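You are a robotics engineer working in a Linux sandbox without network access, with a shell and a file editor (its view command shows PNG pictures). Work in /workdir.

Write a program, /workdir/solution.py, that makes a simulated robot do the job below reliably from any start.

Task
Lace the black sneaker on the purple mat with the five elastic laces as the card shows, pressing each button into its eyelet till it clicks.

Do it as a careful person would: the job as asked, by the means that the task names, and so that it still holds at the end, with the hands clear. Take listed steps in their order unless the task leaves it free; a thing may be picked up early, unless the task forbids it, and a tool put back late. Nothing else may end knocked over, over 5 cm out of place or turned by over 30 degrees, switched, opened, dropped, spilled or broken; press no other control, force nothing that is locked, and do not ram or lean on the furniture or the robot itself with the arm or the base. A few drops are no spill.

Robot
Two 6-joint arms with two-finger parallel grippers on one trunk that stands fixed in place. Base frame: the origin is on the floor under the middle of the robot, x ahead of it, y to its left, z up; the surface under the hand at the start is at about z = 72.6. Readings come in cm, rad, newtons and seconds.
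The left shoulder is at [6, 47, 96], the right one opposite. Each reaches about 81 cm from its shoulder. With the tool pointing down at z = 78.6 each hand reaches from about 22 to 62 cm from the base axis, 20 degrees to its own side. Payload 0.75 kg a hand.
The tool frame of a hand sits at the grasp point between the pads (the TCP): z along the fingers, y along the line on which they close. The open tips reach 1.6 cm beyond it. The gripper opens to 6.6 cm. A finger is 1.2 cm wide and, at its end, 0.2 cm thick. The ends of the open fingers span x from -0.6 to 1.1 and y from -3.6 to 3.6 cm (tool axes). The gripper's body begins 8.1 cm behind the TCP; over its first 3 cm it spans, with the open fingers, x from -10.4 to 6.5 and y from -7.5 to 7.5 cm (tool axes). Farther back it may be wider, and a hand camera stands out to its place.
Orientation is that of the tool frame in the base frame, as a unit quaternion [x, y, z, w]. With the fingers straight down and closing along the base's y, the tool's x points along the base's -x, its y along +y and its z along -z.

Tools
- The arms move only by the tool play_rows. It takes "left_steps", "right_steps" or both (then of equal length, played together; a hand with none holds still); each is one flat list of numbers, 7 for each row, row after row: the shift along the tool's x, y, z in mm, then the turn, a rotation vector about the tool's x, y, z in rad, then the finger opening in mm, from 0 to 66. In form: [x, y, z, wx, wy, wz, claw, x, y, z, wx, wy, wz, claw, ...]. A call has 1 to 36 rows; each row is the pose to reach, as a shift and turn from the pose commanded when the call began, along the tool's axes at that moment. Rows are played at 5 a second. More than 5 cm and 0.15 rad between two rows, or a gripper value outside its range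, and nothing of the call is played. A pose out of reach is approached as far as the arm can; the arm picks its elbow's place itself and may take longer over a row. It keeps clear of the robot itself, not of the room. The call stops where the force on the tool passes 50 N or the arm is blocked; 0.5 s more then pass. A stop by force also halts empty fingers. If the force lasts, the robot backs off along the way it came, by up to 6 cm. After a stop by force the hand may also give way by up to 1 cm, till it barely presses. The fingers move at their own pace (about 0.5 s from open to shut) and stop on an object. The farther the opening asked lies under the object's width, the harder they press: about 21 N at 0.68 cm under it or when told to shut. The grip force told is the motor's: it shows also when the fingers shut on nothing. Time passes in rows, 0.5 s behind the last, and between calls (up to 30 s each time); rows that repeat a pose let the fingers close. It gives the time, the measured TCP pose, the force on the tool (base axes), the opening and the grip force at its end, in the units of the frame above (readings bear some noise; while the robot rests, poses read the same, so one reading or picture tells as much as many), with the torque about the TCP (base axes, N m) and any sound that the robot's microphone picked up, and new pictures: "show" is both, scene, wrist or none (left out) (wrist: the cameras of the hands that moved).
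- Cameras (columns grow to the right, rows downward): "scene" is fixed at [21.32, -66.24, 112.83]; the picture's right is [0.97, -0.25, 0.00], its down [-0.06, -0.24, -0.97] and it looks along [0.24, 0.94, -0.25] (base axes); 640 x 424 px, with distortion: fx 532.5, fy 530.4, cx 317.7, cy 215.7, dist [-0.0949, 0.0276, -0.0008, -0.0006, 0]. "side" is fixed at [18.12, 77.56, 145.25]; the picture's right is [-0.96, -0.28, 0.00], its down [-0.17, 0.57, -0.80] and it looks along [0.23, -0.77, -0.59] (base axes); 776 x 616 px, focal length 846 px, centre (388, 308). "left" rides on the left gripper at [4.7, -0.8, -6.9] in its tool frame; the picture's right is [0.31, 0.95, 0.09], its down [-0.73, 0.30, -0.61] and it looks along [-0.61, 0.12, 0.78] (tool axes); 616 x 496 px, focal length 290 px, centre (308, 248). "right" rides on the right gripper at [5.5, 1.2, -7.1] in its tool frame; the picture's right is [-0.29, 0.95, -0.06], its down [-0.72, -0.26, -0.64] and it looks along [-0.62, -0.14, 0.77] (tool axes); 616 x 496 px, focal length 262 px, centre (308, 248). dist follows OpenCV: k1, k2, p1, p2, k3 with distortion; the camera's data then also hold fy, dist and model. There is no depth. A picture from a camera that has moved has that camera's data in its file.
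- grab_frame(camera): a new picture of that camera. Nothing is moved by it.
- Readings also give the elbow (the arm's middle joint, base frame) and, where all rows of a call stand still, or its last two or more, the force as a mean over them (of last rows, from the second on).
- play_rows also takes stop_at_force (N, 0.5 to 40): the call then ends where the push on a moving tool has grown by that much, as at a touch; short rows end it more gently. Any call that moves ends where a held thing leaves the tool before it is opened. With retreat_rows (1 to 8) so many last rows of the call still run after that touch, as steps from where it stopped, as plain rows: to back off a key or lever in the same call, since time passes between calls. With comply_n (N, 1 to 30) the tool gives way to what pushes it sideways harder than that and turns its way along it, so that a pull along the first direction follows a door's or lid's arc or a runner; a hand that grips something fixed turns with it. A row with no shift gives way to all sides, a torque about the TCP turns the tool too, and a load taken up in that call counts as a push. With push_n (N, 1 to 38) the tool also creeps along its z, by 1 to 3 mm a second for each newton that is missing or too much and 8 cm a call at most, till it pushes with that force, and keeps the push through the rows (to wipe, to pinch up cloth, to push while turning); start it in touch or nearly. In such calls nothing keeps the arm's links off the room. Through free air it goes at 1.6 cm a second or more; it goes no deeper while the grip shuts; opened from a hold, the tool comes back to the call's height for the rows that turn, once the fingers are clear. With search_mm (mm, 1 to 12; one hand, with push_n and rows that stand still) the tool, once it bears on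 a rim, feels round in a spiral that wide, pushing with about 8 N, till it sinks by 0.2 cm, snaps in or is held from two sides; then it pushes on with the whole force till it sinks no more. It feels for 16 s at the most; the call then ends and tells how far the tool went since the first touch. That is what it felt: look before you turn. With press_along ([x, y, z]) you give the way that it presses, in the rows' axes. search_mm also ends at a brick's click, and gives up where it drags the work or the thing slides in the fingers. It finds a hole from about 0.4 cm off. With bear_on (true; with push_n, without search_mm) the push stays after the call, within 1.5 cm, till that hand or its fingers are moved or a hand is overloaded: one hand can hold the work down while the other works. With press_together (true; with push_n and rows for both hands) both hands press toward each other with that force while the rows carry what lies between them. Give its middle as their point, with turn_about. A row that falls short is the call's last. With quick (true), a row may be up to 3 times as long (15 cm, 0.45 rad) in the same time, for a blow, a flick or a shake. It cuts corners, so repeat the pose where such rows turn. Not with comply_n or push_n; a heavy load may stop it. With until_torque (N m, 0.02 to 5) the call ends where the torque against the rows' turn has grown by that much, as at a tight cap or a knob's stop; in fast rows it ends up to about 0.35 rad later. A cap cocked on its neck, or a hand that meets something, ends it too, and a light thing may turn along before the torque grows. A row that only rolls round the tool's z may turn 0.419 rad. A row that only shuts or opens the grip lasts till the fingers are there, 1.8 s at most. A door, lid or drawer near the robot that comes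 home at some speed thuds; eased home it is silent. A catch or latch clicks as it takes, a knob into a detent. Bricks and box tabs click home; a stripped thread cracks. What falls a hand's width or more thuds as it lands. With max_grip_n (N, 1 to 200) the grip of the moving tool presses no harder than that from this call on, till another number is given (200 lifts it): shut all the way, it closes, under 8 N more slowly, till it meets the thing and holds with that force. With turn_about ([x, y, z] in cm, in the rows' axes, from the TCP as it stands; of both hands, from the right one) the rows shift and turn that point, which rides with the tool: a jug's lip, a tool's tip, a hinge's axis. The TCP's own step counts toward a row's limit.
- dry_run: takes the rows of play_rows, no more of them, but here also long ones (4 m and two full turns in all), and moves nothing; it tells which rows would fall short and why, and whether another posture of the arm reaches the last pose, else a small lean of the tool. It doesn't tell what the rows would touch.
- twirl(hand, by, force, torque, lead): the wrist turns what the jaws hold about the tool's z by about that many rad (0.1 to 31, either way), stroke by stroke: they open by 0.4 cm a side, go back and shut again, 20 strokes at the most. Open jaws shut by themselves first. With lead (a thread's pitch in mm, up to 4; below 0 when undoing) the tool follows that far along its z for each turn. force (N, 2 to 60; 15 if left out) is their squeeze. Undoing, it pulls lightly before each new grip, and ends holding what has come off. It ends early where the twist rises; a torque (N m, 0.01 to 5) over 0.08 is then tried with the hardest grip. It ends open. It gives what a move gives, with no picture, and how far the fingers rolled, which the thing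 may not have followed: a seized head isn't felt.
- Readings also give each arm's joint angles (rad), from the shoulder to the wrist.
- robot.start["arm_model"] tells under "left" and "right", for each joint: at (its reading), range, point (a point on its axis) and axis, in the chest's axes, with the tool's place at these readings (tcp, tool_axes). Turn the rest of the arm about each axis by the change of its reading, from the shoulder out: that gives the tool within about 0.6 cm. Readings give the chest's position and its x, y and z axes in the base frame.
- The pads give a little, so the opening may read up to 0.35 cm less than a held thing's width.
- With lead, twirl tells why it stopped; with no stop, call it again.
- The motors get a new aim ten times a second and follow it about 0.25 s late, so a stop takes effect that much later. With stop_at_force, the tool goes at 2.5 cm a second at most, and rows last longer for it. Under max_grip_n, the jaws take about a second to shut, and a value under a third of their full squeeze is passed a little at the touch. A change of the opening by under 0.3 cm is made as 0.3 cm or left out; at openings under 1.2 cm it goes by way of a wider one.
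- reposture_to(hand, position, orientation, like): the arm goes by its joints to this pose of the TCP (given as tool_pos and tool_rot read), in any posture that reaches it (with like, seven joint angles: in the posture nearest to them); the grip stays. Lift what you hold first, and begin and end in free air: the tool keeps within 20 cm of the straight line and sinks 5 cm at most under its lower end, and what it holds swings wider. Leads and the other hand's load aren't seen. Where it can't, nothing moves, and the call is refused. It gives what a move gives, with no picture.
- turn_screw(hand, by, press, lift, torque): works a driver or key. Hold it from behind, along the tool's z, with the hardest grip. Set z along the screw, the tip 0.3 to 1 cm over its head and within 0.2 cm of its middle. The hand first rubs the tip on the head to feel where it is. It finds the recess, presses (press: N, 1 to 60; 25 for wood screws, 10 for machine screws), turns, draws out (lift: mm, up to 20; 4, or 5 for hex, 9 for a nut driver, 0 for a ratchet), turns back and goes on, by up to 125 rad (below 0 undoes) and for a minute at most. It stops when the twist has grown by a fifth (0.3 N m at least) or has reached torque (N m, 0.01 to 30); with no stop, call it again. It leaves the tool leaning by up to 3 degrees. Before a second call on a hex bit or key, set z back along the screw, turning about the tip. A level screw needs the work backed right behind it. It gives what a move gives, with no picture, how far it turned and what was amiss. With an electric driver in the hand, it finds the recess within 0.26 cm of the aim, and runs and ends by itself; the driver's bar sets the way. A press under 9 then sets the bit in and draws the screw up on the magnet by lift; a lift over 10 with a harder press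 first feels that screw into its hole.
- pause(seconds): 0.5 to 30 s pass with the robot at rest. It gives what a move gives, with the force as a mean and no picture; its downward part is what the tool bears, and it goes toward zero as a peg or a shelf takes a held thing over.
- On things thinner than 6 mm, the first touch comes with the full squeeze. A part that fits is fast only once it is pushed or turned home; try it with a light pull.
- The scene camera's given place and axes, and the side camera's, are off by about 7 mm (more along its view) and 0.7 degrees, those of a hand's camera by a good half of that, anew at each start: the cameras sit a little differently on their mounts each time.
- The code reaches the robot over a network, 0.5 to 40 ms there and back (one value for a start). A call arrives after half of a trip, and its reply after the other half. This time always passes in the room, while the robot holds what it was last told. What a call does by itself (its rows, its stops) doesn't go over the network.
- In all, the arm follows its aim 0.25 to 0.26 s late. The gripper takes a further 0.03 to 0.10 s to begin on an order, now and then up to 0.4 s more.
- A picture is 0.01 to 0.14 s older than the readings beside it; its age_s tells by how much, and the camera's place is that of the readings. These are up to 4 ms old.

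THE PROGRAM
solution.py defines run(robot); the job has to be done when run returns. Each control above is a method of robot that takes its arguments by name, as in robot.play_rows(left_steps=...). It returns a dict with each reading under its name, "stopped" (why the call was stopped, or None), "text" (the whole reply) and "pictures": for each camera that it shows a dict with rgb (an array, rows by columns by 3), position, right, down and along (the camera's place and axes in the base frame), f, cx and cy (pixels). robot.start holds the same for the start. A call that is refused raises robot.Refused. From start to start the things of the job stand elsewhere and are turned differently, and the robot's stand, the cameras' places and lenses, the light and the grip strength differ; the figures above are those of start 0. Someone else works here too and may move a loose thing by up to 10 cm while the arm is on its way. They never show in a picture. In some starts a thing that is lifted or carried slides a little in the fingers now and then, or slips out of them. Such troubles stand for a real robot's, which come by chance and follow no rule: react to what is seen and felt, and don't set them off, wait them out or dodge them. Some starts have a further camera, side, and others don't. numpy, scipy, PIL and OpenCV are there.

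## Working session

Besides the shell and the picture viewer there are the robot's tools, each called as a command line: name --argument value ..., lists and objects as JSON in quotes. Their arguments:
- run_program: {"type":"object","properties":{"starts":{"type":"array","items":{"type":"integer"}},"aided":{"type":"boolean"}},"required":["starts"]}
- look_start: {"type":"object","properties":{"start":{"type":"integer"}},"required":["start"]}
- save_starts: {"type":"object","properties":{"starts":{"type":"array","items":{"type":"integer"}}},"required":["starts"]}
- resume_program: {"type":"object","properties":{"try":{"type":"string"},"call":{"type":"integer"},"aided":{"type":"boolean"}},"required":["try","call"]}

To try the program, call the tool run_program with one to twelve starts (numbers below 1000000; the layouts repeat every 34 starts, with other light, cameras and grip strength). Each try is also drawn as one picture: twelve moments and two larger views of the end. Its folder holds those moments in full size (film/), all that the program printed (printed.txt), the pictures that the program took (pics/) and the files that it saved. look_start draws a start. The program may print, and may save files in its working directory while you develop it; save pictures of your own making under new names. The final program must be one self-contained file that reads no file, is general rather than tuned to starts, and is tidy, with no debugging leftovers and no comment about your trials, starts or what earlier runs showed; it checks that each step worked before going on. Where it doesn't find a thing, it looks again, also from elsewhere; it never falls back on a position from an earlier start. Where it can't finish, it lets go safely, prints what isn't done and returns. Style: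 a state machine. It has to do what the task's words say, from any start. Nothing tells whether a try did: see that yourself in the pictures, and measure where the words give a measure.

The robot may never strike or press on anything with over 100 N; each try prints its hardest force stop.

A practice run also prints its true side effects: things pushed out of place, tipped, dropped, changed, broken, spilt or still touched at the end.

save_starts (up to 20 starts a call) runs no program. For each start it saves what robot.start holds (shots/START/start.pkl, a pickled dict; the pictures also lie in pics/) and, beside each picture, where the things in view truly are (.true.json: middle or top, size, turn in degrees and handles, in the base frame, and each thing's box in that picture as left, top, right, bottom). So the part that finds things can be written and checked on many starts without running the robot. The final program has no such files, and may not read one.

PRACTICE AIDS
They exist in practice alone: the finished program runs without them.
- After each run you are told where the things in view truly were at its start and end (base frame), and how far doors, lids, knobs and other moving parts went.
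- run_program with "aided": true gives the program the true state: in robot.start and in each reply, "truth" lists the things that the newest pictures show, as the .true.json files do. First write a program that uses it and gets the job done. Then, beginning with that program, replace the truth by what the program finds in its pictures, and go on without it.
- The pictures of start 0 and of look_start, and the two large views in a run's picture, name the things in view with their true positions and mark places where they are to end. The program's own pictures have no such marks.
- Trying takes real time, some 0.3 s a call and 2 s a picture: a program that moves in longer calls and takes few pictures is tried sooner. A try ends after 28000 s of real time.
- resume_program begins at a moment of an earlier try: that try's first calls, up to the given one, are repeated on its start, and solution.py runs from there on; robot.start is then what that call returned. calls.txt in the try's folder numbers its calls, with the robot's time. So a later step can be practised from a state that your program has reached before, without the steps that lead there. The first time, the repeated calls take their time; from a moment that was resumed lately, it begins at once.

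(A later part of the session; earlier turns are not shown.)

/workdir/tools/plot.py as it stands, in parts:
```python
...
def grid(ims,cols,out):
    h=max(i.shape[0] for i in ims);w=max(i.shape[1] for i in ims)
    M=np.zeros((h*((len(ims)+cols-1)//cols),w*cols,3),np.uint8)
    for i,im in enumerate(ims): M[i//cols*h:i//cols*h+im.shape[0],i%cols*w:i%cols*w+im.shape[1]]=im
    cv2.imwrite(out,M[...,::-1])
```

run_program --starts '[249,250,251,252,253,254,255,256,257,258,259,260]'

```text
start 249: the program ran to its end; ended at 670 s after 328 calls; force stops 0; side effects: none; picture: runs/039_start249/film.png
truly, at the start (base frame, cm): white elastic lace middle [52.6, 13.4, 74.9]; white lace button middle [52.8, 15.5, 74.7], turned -94.0 degrees; white lace button middle [52.5, 11.3, 74.7], turned -94.0 degrees; orange elastic lace middle [45.6, 13.9, 74.9]; orange lace button middle [45.8, 16.5, 74.7], turned -94.0 degrees; orange lace button middle [45.4, 11.4, 74.7], turned -94.0 degrees; orange elastic lace middle [56.1, 13.1, 74.9]; orange lace button middle [56.3, 15.7, 74.7], turned -94.0 degrees; orange lace button middle [55.9, 10.6, 74.7], turned -94.0 degrees; blue elastic lace middle [59.6, 12.8, 74.9]; blue lace button middle [59.8, 15.5, 74.7], turned -94.0 degrees; blue lace button middle [59.4, 10.1, 74.7], turned -94.0 degrees; blue elastic lace middle [49.1, 13.7, 74.9]; blue lace button middle [49.3, 16.4, 74.7], turned -94.0 degrees; blue lace button middle [48.9, 11.0, 74.7], turned -94.0 degrees; lasted sneaker middle [39.9, -4.9, 78.2], turned 178.0 degrees
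truly, at the end (base frame, cm): white elastic lace middle [35.5, -5.7, 80.3]; white lace button middle [35.6, -3.6, 80.3], turned -89.0 degrees; white lace button middle [35.5, -7.7, 80.3], turned 28.0 degrees; orange elastic lace middle [38.4, -5.7, 81.3]; orange lace button middle [39.4, -3.4, 81.4], turned -104.0 degrees; orange lace button middle [37.4, -8.0, 81.0], turned 31.0 degrees; orange elastic lace middle [38.3, -5.8, 81.4]; orange lace button middle [37.5, -3.5, 80.8], turned -82.0 degrees; orange lace button middle [39.2, -8.2, 81.4], turned -34.0 degrees; blue elastic lace middle [42.1, -6.0, 82.5]; blue lace button middle [41.3, -3.4, 82.0], turned 78.0 degrees; blue lace button middle [43.0, -8.5, 82.3], turned -69.0 degrees; blue elastic lace middle [42.2, -5.8, 82.3]; blue lace button middle [43.3, -3.3, 82.5], turned -76.0 degrees; blue lace button middle [41.0, -8.3, 81.9], turned -60.0 degrees; yellow duster middle [36.0, -27.9, 72.9], its own corners [[48.8, -40.9, 72.9], [49.2, -15.2, 72.9], [23.2, -14.9, 72.9], [23.0, -40.6, 72.9]], 99% lying open
press: the button has shifted in the fingers
All ten buttons have clicked; 10 of them are seen in their eyelets.

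start 250: the program ran to its end; ended at 552 s after 259 calls; force stops 0; side effects: none; picture: runs/039_start250/film.png
truly, at the start (base frame, cm): white elastic lace middle [33.7, 18.8, 74.9]; white lace button middle [33.0, 20.8, 74.7], turned -72.0 degrees; white lace button middle [34.3, 16.8, 74.7], turned -72.0 degrees; orange elastic lace middle [27.0, 16.6, 74.9]; orange lace button middle [26.2, 19.0, 74.7], turned -72.0 degrees; orange lace button middle [27.8, 14.2, 74.7], turned -72.0 degrees; orange elastic lace middle [37.0, 19.9, 74.9]; orange lace button middle [36.2, 22.3, 74.7], turned -72.0 degrees; orange lace button middle [37.8, 17.5, 74.7], turned -72.0 degrees; blue elastic lace middle [40.3, 21.0, 74.9]; blue lace button middle [39.5, 23.6, 74.7], turned -72.0 degrees; blue lace button middle [41.2, 18.4, 74.7], turned -72.0 degrees; blue elastic lace middle [30.3, 17.7, 74.9]; blue lace button middle [29.5, 20.3, 74.7], turned -72.0 degrees; blue lace button middle [31.2, 15.1, 74.7], turned -72.0 degrees; lasted sneaker middle [39.8, 3.4, 78.2], turned -165.0 degrees
truly, at the end (base frame, cm): white elastic lace middle [34.7, 1.6, 80.4]; white lace button middle [34.2, 3.6, 80.3], turned -69.0 degrees; white lace button middle [35.3, -0.3, 80.3], turned 62.0 degrees; orange elastic lace middle [37.4, 2.5, 81.3]; orange lace button middle [37.7, 5.0, 81.5], turned 54.0 degrees; orange lace button middle [37.2, 0.0, 80.9], turned 39.0 degrees; orange elastic lace middle [37.4, 2.3, 81.5]; orange lace button middle [35.9, 4.3, 80.9], turned -70.0 degrees; orange lace button middle [39.0, 0.3, 81.5], turned -1.0 degrees; blue elastic lace middle [41.0, 3.3, 82.4]; blue lace button middle [39.5, 5.5, 82.0], turned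 -59.0 degrees; blue lace button middle [42.7, 1.2, 82.3], turned 53.0 degrees; blue elastic lace middle [41.1, 3.5, 82.3]; blue lace button middle [41.3, 6.2, 82.4], turned 81.0 degrees; blue lace button middle [40.8, 0.8, 81.9], turned 81.0 degrees; lace block middle [33.8, 18.8, 73.6], turned -73.0 degrees
All ten buttons have clicked; 10 of them are seen in their eyelets.

start 251: the program ran to its end; ended at 583 s after 292 calls; force stops 0; side effects: none; picture: runs/039_start251/film.png
truly, at the start (base frame, cm): white elastic lace middle [44.3, 7.8, 74.5]; white lace button middle [44.5, 9.9, 74.2], turned -94.0 degrees; white lace button middle [44.2, 5.7, 74.2], turned -94.0 degrees; orange elastic lace middle [37.3, 8.3, 74.4]; orange lace button middle [37.5, 10.8, 74.2], turned -94.0 degrees; orange lace button middle [37.2, 5.7, 74.2], turned -94.0 degrees; orange elastic lace middle [47.8, 7.6, 74.4]; orange lace button middle [48.0, 10.1, 74.2], turned -94.0 degrees; orange lace button middle [47.6, 5.0, 74.2], turned -94.0 degrees; blue elastic lace middle [51.3, 7.3, 74.4]; blue lace button middle [51.5, 10.0, 74.2], turned -94.0 degrees; blue lace button middle [51.1, 4.6, 74.2], turned -94.0 degrees; blue elastic lace middle [40.8, 8.0, 74.4]; blue lace button middle [41.0, 10.7, 74.2], turned -94.0 degrees; blue lace button middle [40.6, 5.3, 74.2], turned -94.0 degrees; lace block middle [44.3, 7.8, 73.2], turned -94.0 degrees
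truly, at the end (base frame, cm): white elastic lace middle [40.4, -10.9, 79.9]; white lace button middle [40.6, -8.9, 79.9], turned -109.0 degrees; white lace button middle [40.2, -12.9, 79.8], turned 81.0 degrees; orange elastic lace middle [43.2, -11.1, 80.8]; orange lace button middle [44.4, -8.9, 81.0], turned -113.0 degrees; orange lace button middle [42.1, -13.4, 80.4], turned 38.0 degrees; orange elastic lace middle [43.1, -11.3, 80.9]; orange lace button middle [42.5, -8.9, 80.4], turned -111.0 degrees; orange lace button middle [43.9, -13.7, 81.0], turned 38.0 degrees; blue elastic lace middle [46.9, -11.7, 81.9]; blue lace button middle [46.3, -9.1, 81.5], turned -66.0 degrees; blue lace button middle [47.7, -14.3, 81.8], turned 43.0 degrees; blue elastic lace middle [47.0, -11.6, 81.8]; blue lace button middle [48.3, -9.2, 81.9], turned -81.0 degrees; blue lace button middle [45.7, -14.0, 81.4], turned 93.0 degrees; yellow duster middle [33.3, -33.6, 72.5], its own corners [[45.0, -47.7, 72.5], [47.5, -22.1, 72.5], [21.7, -19.6, 72.5], [19.4, -45.1, 72.5]], 99% lying open
All ten buttons have clicked; 10 of them are seen in their eyelets.

start 252: the program ran to its end; ended at 560 s after 268 calls; force stops 0; side effects: none; picture: runs/039_start252/film.png
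truly, at the start (base frame, cm): white elastic lace middle [38.7, 15.8, 75.8]; white lace button middle [38.1, 17.9, 75.6], turned -75.0 degrees; white lace button middle [39.2, 13.8, 75.6], turned -75.0 degrees; orange elastic lace middle [31.9, 14.0, 75.8]; orange lace button middle [31.2, 16.5, 75.6], turned -75.0 degrees; orange lace button middle [32.5, 11.6, 75.6], turned -75.0 degrees; orange elastic lace middle [42.0, 16.7, 75.8]; orange lace button middle [41.4, 19.2, 75.6], turned -75.0 degrees; orange lace button middle [42.7, 14.3, 75.6], turned -75.0 degrees; blue elastic lace middle [45.4, 17.6, 75.8]; blue lace button middle [44.7, 20.2, 75.6], turned -75.0 degrees; blue lace button middle [46.1, 15.0, 75.6], turned -75.0 degrees; blue elastic lace middle [35.3, 14.9, 75.8]; blue lace button middle [34.6, 17.6, 75.6], turned -75.0 degrees; blue lace button middle [36.0, 12.3, 75.6], turned -75.0 degrees; lasted sneaker middle [46.6, 0.1, 79.1], turned -170.0 degrees
truly, at the end (base frame, cm): white elastic lace middle [41.4, -1.4, 81.4]; white lace button middle [41.0, 0.6, 81.2], turned -63.0 degrees; white lace button middle [41.8, -3.4, 81.2], turned 17.0 degrees; orange elastic lace middle [44.2, -0.8, 82.2]; orange lace button middle [44.7, 1.7, 82.3], turned -66.0 degrees; orange lace button middle [43.7, -3.3, 81.8], turned -5.0 degrees; orange elastic lace middle [44.1, -1.0, 82.3]; orange lace button middle [42.8, 1.2, 81.7], turned -64.0 degrees; orange lace button middle [45.5, -3.1, 82.3], turned 60.0 degrees; blue elastic lace middle [47.8, -0.3, 83.3]; blue lace button middle [46.5, 2.1, 82.9], turned -55.0 degrees; blue lace button middle [49.3, -2.6, 83.3], turned 2.0 degrees; blue elastic lace middle [47.9, -0.1, 83.2]; blue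 lace button middle [48.4, 2.6, 83.3], turned -30.0 degrees; blue lace button middle [47.4, -2.8, 82.8], turned 72.0 degrees; lace block middle [38.3, 16.2, 74.5], turned -75.0 degrees
All ten buttons have clicked; 10 of them are seen in their eyelets.

start 253: the program ran to its end; ended at 680 s after 357 calls; force stops 0; side effects: none; picture: runs/039_start253/film.png
truly, at the start (base frame, cm): white elastic lace middle [42.4, 8.6, 74.7]; white lace button middle [42.9, 10.6, 74.5], turned -105.0 degrees; white lace button middle [41.9, 6.5, 74.5], turned -105.0 degrees; orange elastic lace middle [35.6, 10.3, 74.7]; orange lace button middle [36.3, 12.8, 74.5], turned -105.0 degrees; orange lace button middle [35.0, 7.9, 74.5], turned -105.0 degrees; orange elastic lace middle [45.8, 7.7, 74.7]; orange lace button middle [46.4, 10.1, 74.5], turned -105.0 degrees; orange lace button middle [45.1, 5.2, 74.5], turned -105.0 degrees; blue elastic lace middle [49.2, 6.8, 74.7]; blue lace button middle [49.9, 9.4, 74.5], turned -105.0 degrees; blue lace button middle [48.5, 4.2, 74.5], turned -105.0 degrees; blue elastic lace middle [39.0, 9.5, 74.7]; blue lace button middle [39.7, 12.1, 74.5], turned -105.0 degrees; blue lace button middle [38.3, 6.8, 74.5], turned -105.0 degrees; lasted sneaker middle [43.2, -8.2, 77.9], turned 170.0 degrees
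truly, at the end (base frame, cm): white elastic lace middle [38.2, -7.7, 80.2]; white lace button middle [38.5, -5.6, 80.1], turned -95.0 degrees; white lace button middle [37.9, -9.7, 80.1], turned 23.0 degrees; orange elastic lace middle [41.0, -8.0, 81.0]; orange lace button middle [42.3, -5.9, 81.2], turned -109.0 degrees; orange lace button middle [39.8, -10.2, 80.6], turned 23.0 degrees; orange elastic lace middle [40.9, -8.2, 81.2]; orange lace button middle [40.4, -5.7, 80.6], turned -87.0 degrees; orange lace button middle [41.5, -10.6, 81.2], turned -3.0 degrees; blue elastic lace middle [44.6, -8.8, 82.2]; blue lace button middle [44.1, -6.1, 81.7], turned -77.0 degrees; blue lace button middle [45.2, -11.4, 82.1], turned 66.0 degrees; blue elastic lace middle [44.7, -8.7, 82.0]; blue lace button middle [46.1, -6.3, 82.2], turned -82.0 degrees; blue lace button middle [43.3, -11.0, 81.7], turned 134.0 degrees; yellow duster middle [35.3, -30.8, 72.7], its own corners [[45.5, -45.9, 72.7], [50.5, -20.7, 72.7], [25.1, -15.6, 72.7], [20.2, -40.8, 72.7]], 99% lying open
press: the eyelet is not where it was
All ten buttons have clicked; 10 of them are seen in their eyelets.

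start 254: the program ran to its end; ended at 537 s after 256 calls; force stops 0; side effects: none; picture: runs/039_start254/film.png
truly, at the start (base frame, cm): white elastic lace middle [38.3, 6.4, 74.9]; white lace button middle [38.2, 8.5, 74.7], turned -88.0 degrees; white lace button middle [38.3, 4.3, 74.7], turned -88.0 degrees; orange elastic lace middle [31.3, 6.2, 74.9]; orange lace button middle [31.2, 8.7, 74.7], turned -88.0 degrees; orange lace button middle [31.4, 3.6, 74.7], turned -88.0 degrees; orange elastic lace middle [41.8, 6.6, 74.9]; orange lace button middle [41.7, 9.1, 74.7], turned -88.0 degrees; orange lace button middle [41.9, 4.0, 74.7], turned -88.0 degrees; blue elastic lace middle [45.3, 6.7, 74.8]; blue lace button middle [45.2, 9.4, 74.7], turned -88.0 degrees; blue lace button middle [45.4, 4.0, 74.7], turned -88.0 degrees; blue elastic lace middle [34.8, 6.3, 74.8]; blue lace button middle [34.7, 9.0, 74.7], turned -88.0 degrees; blue lace button middle [34.9, 3.6, 74.7], turned -88.0 degrees; lace block middle [38.3, 6.4, 73.6], turned -88.0 degrees
truly, at the end (base frame, cm): white elastic lace middle [38.6, -9.8, 80.3]; white lace button middle [38.6, -7.8, 80.3], turned -90.0 degrees; white lace button middle [38.7, -11.8, 80.3], turned -36.0 degrees; orange elastic lace middle [41.5, -9.6, 81.2]; orange lace button middle [42.3, -7.2, 81.4], turned -70.0 degrees; orange lace button middle [40.7, -12.0, 80.8], turned 1.0 degrees; orange elastic lace middle [41.4, -9.8, 81.4]; orange lace button middle [40.4, -7.5, 80.8], turned -90.0 degrees; orange lace button middle [42.5, -12.1, 81.4], turned -15.0 degrees; blue elastic lace middle [45.2, -9.6, 82.4]; blue lace button middle [44.2, -7.1, 81.9], turned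 -59.0 degrees; blue lace button middle [46.3, -12.1, 82.3], turned 26.0 degrees; blue elastic lace middle [45.3, -9.5, 82.2]; blue lace button middle [46.1, -6.9, 82.4], turned -50.0 degrees; blue lace button middle [44.3, -12.0, 81.8], turned 61.0 degrees; yellow duster middle [40.6, -32.6, 72.9], its own corners [[54.1, -44.9, 72.9], [53.1, -19.2, 72.9], [27.2, -20.3, 72.9], [28.4, -45.9, 72.9]], 99% lying open
All ten buttons have clicked; 10 of them are seen in their eyelets.

start 255: the program ran to its end; ended at 646 s after 298 calls; force stops 0; side effects: none; picture: runs/039_start255/film.png
truly, at the start (base frame, cm): white elastic lace middle [34.8, 17.9, 75.9]; white lace button middle [34.6, 20.0, 75.7], turned -83.0 degrees; white lace button middle [35.1, 15.8, 75.7], turned -83.0 degrees; orange elastic lace middle [27.9, 17.0, 75.9]; orange lace button middle [27.6, 19.6, 75.7], turned -83.0 degrees; orange lace button middle [28.2, 14.5, 75.7], turned -83.0 degrees; orange elastic lace middle [38.3, 18.4, 75.9]; orange lace button middle [38.0, 20.9, 75.7], turned -83.0 degrees; orange lace button middle [38.6, 15.8, 75.7], turned -83.0 degrees; blue elastic lace middle [41.8, 18.8, 75.9]; blue lace button middle [41.4, 21.5, 75.7], turned -83.0 degrees; blue lace button middle [42.1, 16.1, 75.7], turned -83.0 degrees; blue elastic lace middle [31.3, 17.5, 75.9]; blue lace button middle [31.0, 20.2, 75.7], turned -83.0 degrees; blue lace button middle [31.7, 14.8, 75.7], turned -83.0 degrees; lasted sneaker middle [42.8, 2.3, 79.1], turned -172.0 degrees
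truly, at the end (base frame, cm): white elastic lace middle [37.7, 1.2, 81.3]; white lace button middle [37.4, 3.2, 81.3], turned -87.0 degrees; white lace button middle [38.0, -0.8, 81.3], turned -47.0 degrees; orange elastic lace middle [40.5, 1.7, 82.3]; orange lace button middle [41.1, 4.2, 82.5], turned 32.0 degrees; orange lace button middle [40.0, -0.7, 81.8], turned -47.0 degrees; orange elastic lace middle [40.4, 1.5, 82.4]; orange lace button middle [39.2, 3.7, 81.8], turned -89.0 degrees; orange lace button middle [41.8, -0.6, 82.4], turned -66.0 degrees; blue elastic lace middle [44.2, 2.1, 83.4]; blue lace button middle [42.9, 4.5, 83.0], turned -96.0 degrees; blue lace button middle [45.6, -0.2, 83.3], turned -23.0 degrees; blue elastic lace middle [44.2, 2.2, 83.3]; blue lace button middle [44.8, 4.9, 83.4], turned -33.0 degrees; blue lace button middle [43.6, -0.4, 82.9], turned 46.0 degrees; lace block middle [34.4, 18.5, 74.6], turned -85.0 degrees
pick: the fingers do not get to the button
All ten buttons have clicked; 10 of them are seen in their eyelets.

start 256: the program ran to its end; ended at 589 s after 284 calls; force stops 0; side effects: none; picture: runs/039_start256/film.png
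truly, at the start (base frame, cm): white elastic lace middle [52.4, 10.0, 75.4]; white lace button middle [52.6, 12.1, 75.2], turned -96.0 degrees; white lace button middle [52.1, 7.9, 75.2], turned -96.0 degrees; orange elastic lace middle [45.4, 10.8, 75.4]; orange lace button middle [45.7, 13.3, 75.2], turned -96.0 degrees; orange lace button middle [45.1, 8.3, 75.2], turned -96.0 degrees; orange elastic lace middle [55.8, 9.6, 75.4]; orange lace button middle [56.1, 12.2, 75.2], turned -96.0 degrees; orange lace button middle [55.6, 7.1, 75.2], turned -96.0 degrees; blue elastic lace middle [59.3, 9.2, 75.4]; blue lace button middle [59.6, 11.9, 75.2], turned -96.0 degrees; blue lace button middle [59.0, 6.5, 75.2], turned -96.0 degrees; blue elastic lace middle [48.9, 10.4, 75.4]; blue lace button middle [49.2, 13.1, 75.2], turned -96.0 degrees; blue lace button middle [48.6, 7.7, 75.2], turned -96.0 degrees; lasted sneaker middle [39.5, -6.3, 78.7], turned 179.0 degrees
truly, at the end (base frame, cm): white elastic lace middle [34.6, -7.1, 81.0]; white lace button middle [34.7, -5.0, 80.9], turned -75.0 degrees; white lace button middle [34.7, -9.1, 80.8], turned -9.0 degrees; orange elastic lace middle [37.5, -7.0, 81.8]; orange lace button middle [38.5, -4.7, 81.9], turned -95.0 degrees; orange lace button middle [36.6, -9.3, 81.4], turned -25.0 degrees; orange elastic lace middle [37.4, -7.2, 82.0]; orange lace button middle [36.5, -4.8, 81.4], turned -74.0 degrees; orange lace button middle [38.4, -9.5, 82.0], turned -6.0 degrees; blue elastic lace middle [41.2, -7.2, 82.9]; blue lace button middle [40.3, -4.6, 82.5], turned -57.0 degrees; blue lace button middle [42.2, -9.7, 82.8], turned 27.0 degrees; blue elastic lace middle [41.2, -7.1, 82.8]; blue lace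 button middle [42.3, -4.5, 82.9], turned -44.0 degrees; blue lace button middle [40.2, -9.6, 82.4], turned 58.0 degrees; yellow duster middle [35.1, -29.0, 73.4], its own corners [[47.8, -42.2, 73.5], [48.4, -16.4, 73.5], [22.5, -15.9, 73.5], [22.0, -41.5, 73.5]], 99% lying open
All ten buttons have clicked; 10 of them are seen in their eyelets.

start 257: the program ran to its end; ended at 615 s after 296 calls; force stops 0; side effects: none; picture: runs/039_start257/film.png
truly, at the start (base frame, cm): white elastic lace middle [42.6, 6.8, 74.1]; white lace button middle [41.7, 8.7, 73.9], turned -66.0 degrees; white lace button middle [43.5, 4.9, 73.9], turned -66.0 degrees; orange elastic lace middle [36.2, 3.9, 74.1]; orange lace button middle [35.2, 6.2, 73.9], turned -66.0 degrees; orange lace button middle [37.3, 1.6, 73.9], turned -66.0 degrees; orange elastic lace middle [45.8, 8.2, 74.1]; orange lace button middle [44.7, 10.5, 73.9], turned -66.0 degrees; orange lace button middle [46.8, 5.9, 73.9], turned -66.0 degrees; blue elastic lace middle [49.0, 9.7, 74.1]; blue lace button middle [47.9, 12.1, 73.9], turned -66.0 degrees; blue lace button middle [50.1, 7.2, 73.9], turned -66.0 degrees; blue elastic lace middle [39.4, 5.3, 74.1]; blue lace button middle [38.3, 7.8, 73.9], turned -66.0 degrees; blue lace button middle [40.5, 2.9, 73.9], turned -66.0 degrees; lasted sneaker middle [46.6, -10.0, 77.3], turned -168.0 degrees
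truly, at the end (base frame, cm): white elastic lace middle [42.0, -11.5, 79.6]; white lace button middle [41.6, -9.5, 79.5], turned -86.0 degrees; white lace button middle [42.4, -13.5, 79.4], turned -70.0 degrees; orange elastic lace middle [44.8, -10.8, 80.4]; orange lace button middle [45.3, -8.4, 80.6], turned -74.0 degrees; orange lace button middle [44.4, -13.3, 80.0], turned 16.0 degrees; orange elastic lace middle [44.7, -11.0, 80.6]; orange lace button middle [43.4, -8.9, 80.0], turned -86.0 degrees; orange lace button middle [46.2, -13.1, 80.6], turned 12.0 degrees; blue elastic lace middle [48.5, -10.3, 81.6]; blue lace button middle [47.1, -8.0, 81.2], turned -53.0 degrees; blue lace button middle [49.9, -12.5, 81.5], turned 78.0 degrees; blue elastic lace middle [48.5, -10.1, 81.4]; blue lace button middle [49.0, -7.5, 81.6], turned -25.0 degrees; blue lace button middle [48.0, -12.8, 81.1], turned 33.0 degrees; lasted sneaker middle [47.5, -10.4, 77.3], turned -169.0 degrees
All ten buttons have clicked; 10 of them are seen in their eyelets.

start 258: the program ran to its end; ended at 632 s after 295 calls; force stops 0; side effects: none; picture: runs/039_start258/film.png
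truly, at the start (base frame, cm): white elastic lace middle [39.2, 15.6, 75.6]; white lace button middle [39.0, 17.7, 75.4], turned -85.0 degrees; white lace button middle [39.3, 13.5, 75.4], turned -85.0 degrees; orange elastic lace middle [32.2, 15.0, 75.6]; orange lace button middle [32.0, 17.6, 75.4], turned -85.0 degrees; orange lace button middle [32.4, 12.5, 75.4], turned -85.0 degrees; orange elastic lace middle [42.7, 15.9, 75.6]; orange lace button middle [42.4, 18.4, 75.4], turned -85.0 degrees; orange lace button middle [42.9, 13.3, 75.4], turned -85.0 degrees; blue elastic lace middle [46.1, 16.2, 75.6]; blue lace button middle [45.9, 18.9, 75.4], turned -85.0 degrees; blue lace button middle [46.4, 13.5, 75.4], turned -85.0 degrees; blue elastic lace middle [35.7, 15.3, 75.6]; blue lace button middle [35.4, 18.0, 75.4], turned -85.0 degrees; blue lace button middle [35.9, 12.6, 75.4], turned -85.0 degrees; lasted sneaker middle [43.1, -1.6, 78.9], turned -174.0 degrees
truly, at the end (base frame, cm): white elastic lace middle [38.0, -2.7, 81.0]; white lace button middle [37.8, -0.7, 81.0], turned -82.0 degrees; white lace button middle [38.3, -4.7, 81.0], turned -49.0 degrees; orange elastic lace middle [40.8, -2.3, 82.0]; orange lace button middle [41.6, 0.1, 82.1], turned -88.0 degrees; orange lace button middle [40.2, -4.8, 81.6], turned -51.0 degrees; orange elastic lace middle [40.7, -2.5, 82.1]; orange lace button middle [39.6, -0.3, 81.5], turned -93.0 degrees; orange lace button middle [42.0, -4.7, 82.1], turned -49.0 degrees; blue elastic lace middle [44.6, -2.1, 83.2]; blue lace button middle [43.4, 0.3, 82.7], turned -56.0 degrees; blue lace button middle [45.8, -4.5, 83.1], turned -20.0 degrees; blue elastic lace middle [44.6, -2.0, 83.0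]; blue lace button middle [45.4, 0.7, 83.1], turned -48.0 degrees; blue lace button middle [43.9, -4.6, 82.7], turned 30.0 degrees; yellow duster middle [39.4, -27.7, 73.6], its own corners [[53.5, -39.3, 73.7], [51.2, -13.6, 73.6], [25.3, -16.1, 73.6], [27.9, -41.6, 73.6]], 99% lying open
All ten buttons have clicked; 10 of them are seen in their eyelets.

start 259: the program ran to its end; ended at 694 s after 362 calls; force stops 0; side effects: none; picture: runs/039_start259/film.png
truly, at the start (base frame, cm): white elastic lace middle [47.5, 4.0, 75.4]; white lace button middle [47.1, 6.1, 75.2], turned -79.0 degrees; white lace button middle [47.9, 2.0, 75.2], turned -79.0 degrees; orange elastic lace middle [40.6, 2.7, 75.4]; orange lace button middle [40.1, 5.3, 75.2], turned -79.0 degrees; orange lace button middle [41.1, 0.2, 75.2], turned -79.0 degrees; orange elastic lace middle [50.9, 4.7, 75.4]; orange lace button middle [50.4, 7.2, 75.2], turned -79.0 degrees; orange lace button middle [51.4, 2.2, 75.2], turned -79.0 degrees; blue elastic lace middle [54.4, 5.3, 75.4]; blue lace button middle [53.9, 8.0, 75.2], turned -79.0 degrees; blue lace button middle [54.9, 2.7, 75.2], turned -79.0 degrees; blue elastic lace middle [44.0, 3.4, 75.4]; blue lace button middle [43.5, 6.1, 75.2], turned -79.0 degrees; blue lace button middle [44.5, 0.7, 75.2], turned -79.0 degrees; lace block middle [47.5, 4.0, 74.1], turned -79.0 degrees
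truly, at the end (base frame, cm): white elastic lace middle [41.5, -15.4, 80.9]; white lace button middle [41.2, -13.4, 80.8], turned -98.0 degrees; white lace button middle [41.9, -17.4, 80.8], turned 12.0 degrees; orange elastic lace middle [44.4, -14.8, 81.7]; orange lace button middle [44.9, -12.4, 81.9], turned -90.0 degrees; orange lace button middle [43.8, -17.3, 81.3], turned -14.0 degrees; orange elastic lace middle [44.3, -15.1, 81.9]; orange lace button middle [43.0, -12.8, 81.3], turned -83.0 degrees; orange lace button middle [45.6, -17.2, 82.0], turned -35.0 degrees; blue elastic lace middle [48.0, -14.5, 82.9]; blue lace button middle [46.8, -12.1, 82.4], turned -67.0 degrees; blue lace button middle [49.4, -16.8, 82.9], turned 17.0 degrees; blue elastic lace middle [48.1, -14.3, 82.8]; blue lace button middle [48.7, -11.7, 82.9], turned -56.0 degrees; blue lace button middle [47.5, -17.0, 82.5], turned 34.0 degrees; lasted sneaker middle [47.0, -14.5, 78.6], turned -172.0 degrees
All ten buttons have clicked; 10 of them are seen in their eyelets.

start 260: the program ran to its end; ended at 606 s after 294 calls; force stops 0; side effects: none; picture: runs/039_start260/film.png
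truly, at the start (base frame, cm): white elastic lace middle [36.1, 11.1, 75.9]; white lace button middle [36.4, 13.1, 75.6], turned -99.0 degrees; white lace button middle [35.8, 9.0, 75.6], turned -99.0 degrees; orange elastic lace middle [29.2, 12.1, 75.8]; orange lace button middle [29.6, 14.7, 75.6], turned -99.0 degrees; orange lace button middle [28.8, 9.6, 75.6], turned -99.0 degrees; orange elastic lace middle [39.5, 10.5, 75.8]; orange lace button middle [39.9, 13.0, 75.6], turned -99.0 degrees; orange lace button middle [39.1, 8.0, 75.6], turned -99.0 degrees; blue elastic lace middle [43.0, 10.0, 75.8]; blue lace button middle [43.4, 12.7, 75.6], turned -99.0 degrees; blue lace button middle [42.6, 7.3, 75.6], turned -99.0 degrees; blue elastic lace middle [32.6, 11.6, 75.8]; blue lace button middle [33.0, 14.3, 75.6], turned -99.0 degrees; blue lace button middle [32.2, 8.9, 75.6], turned -99.0 degrees; lace block middle [36.1, 11.1, 74.6], turned -99.0 degrees
truly, at the end (base frame, cm): white elastic lace middle [38.2, -8.4, 81.4]; white lace button middle [38.2, -6.4, 81.3], turned -105.0 degrees; white lace button middle [38.2, -10.5, 81.3], turned 22.0 degrees; orange elastic lace middle [41.1, -8.3, 82.2]; orange lace button middle [42.0, -6.0, 82.4], turned -1.0 degrees; orange lace button middle [40.2, -10.7, 81.8], turned -62.0 degrees; orange elastic lace middle [40.9, -8.5, 82.4]; orange lace button middle [40.1, -6.1, 81.9], turned -91.0 degrees; orange lace button middle [41.9, -10.8, 82.3], turned 17.0 degrees; blue elastic lace middle [44.7, -8.6, 83.4]; blue lace button middle [43.9, -6.0, 82.9], turned -79.0 degrees; blue lace button middle [45.8, -11.0, 83.2], turned 41.0 degrees; blue elastic lace middle [44.8, -8.4, 83.2]; blue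 lace button middle [45.9, -5.9, 83.3], turned -65.0 degrees; blue lace button middle [43.8, -10.9, 82.8], turned 65.0 degrees; yellow duster middle [32.8, -30.7, 73.9], its own corners [[44.6, -44.6, 73.9], [46.8, -18.9, 73.9], [20.9, -16.8, 73.9], [19.0, -42.4, 73.9]], 99% lying open
All ten buttons have clicked; 10 of them are seen in their eyelets.
```

```bash
cd /workdir && ls runs/039_start249 runs/039_start249/pics | head -20; ls runs/039_start249/pics | tail -4; cat > tools/t_end.py <<'E'
import glob,sys,cv2,numpy as np
sys.path.insert(0,'/workdir/tools')
from plot import grid
ims=[]
for r in sorted(glob.glob(f'/workdir/runs/{sys.argv[1]}_*')):
    f=sorted(p for p in glob.glob(r+'/pics/*right*') if not p.endswith('json'))[-1]
    im=np.ascontiguousarray(cv2.imread(f)[::-1,::-1,::-1][150:,140:500]); cv2.putText(im,r.split('start')[1]+' '+f.split('/')[-1],(4,14),0,0.5,(255,255,0)); ims.append(im)
grid(ims,4,'/workdir/view/a.png')
E
python3 tools/t_end.py 039
```

```text
runs/039_start249:
calls.txt
film
film.png
pics
printed.txt
solution.py

runs/039_start249/pics:
000_left.json
000_left.png
000_right.json
000_right.png
000_scene.json
000_scene.png
000_side.json
000_side.png
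001_left.json
001_left.png
001_right.json
369_right.json
369_right.png
375_right.json
375_right.png
```

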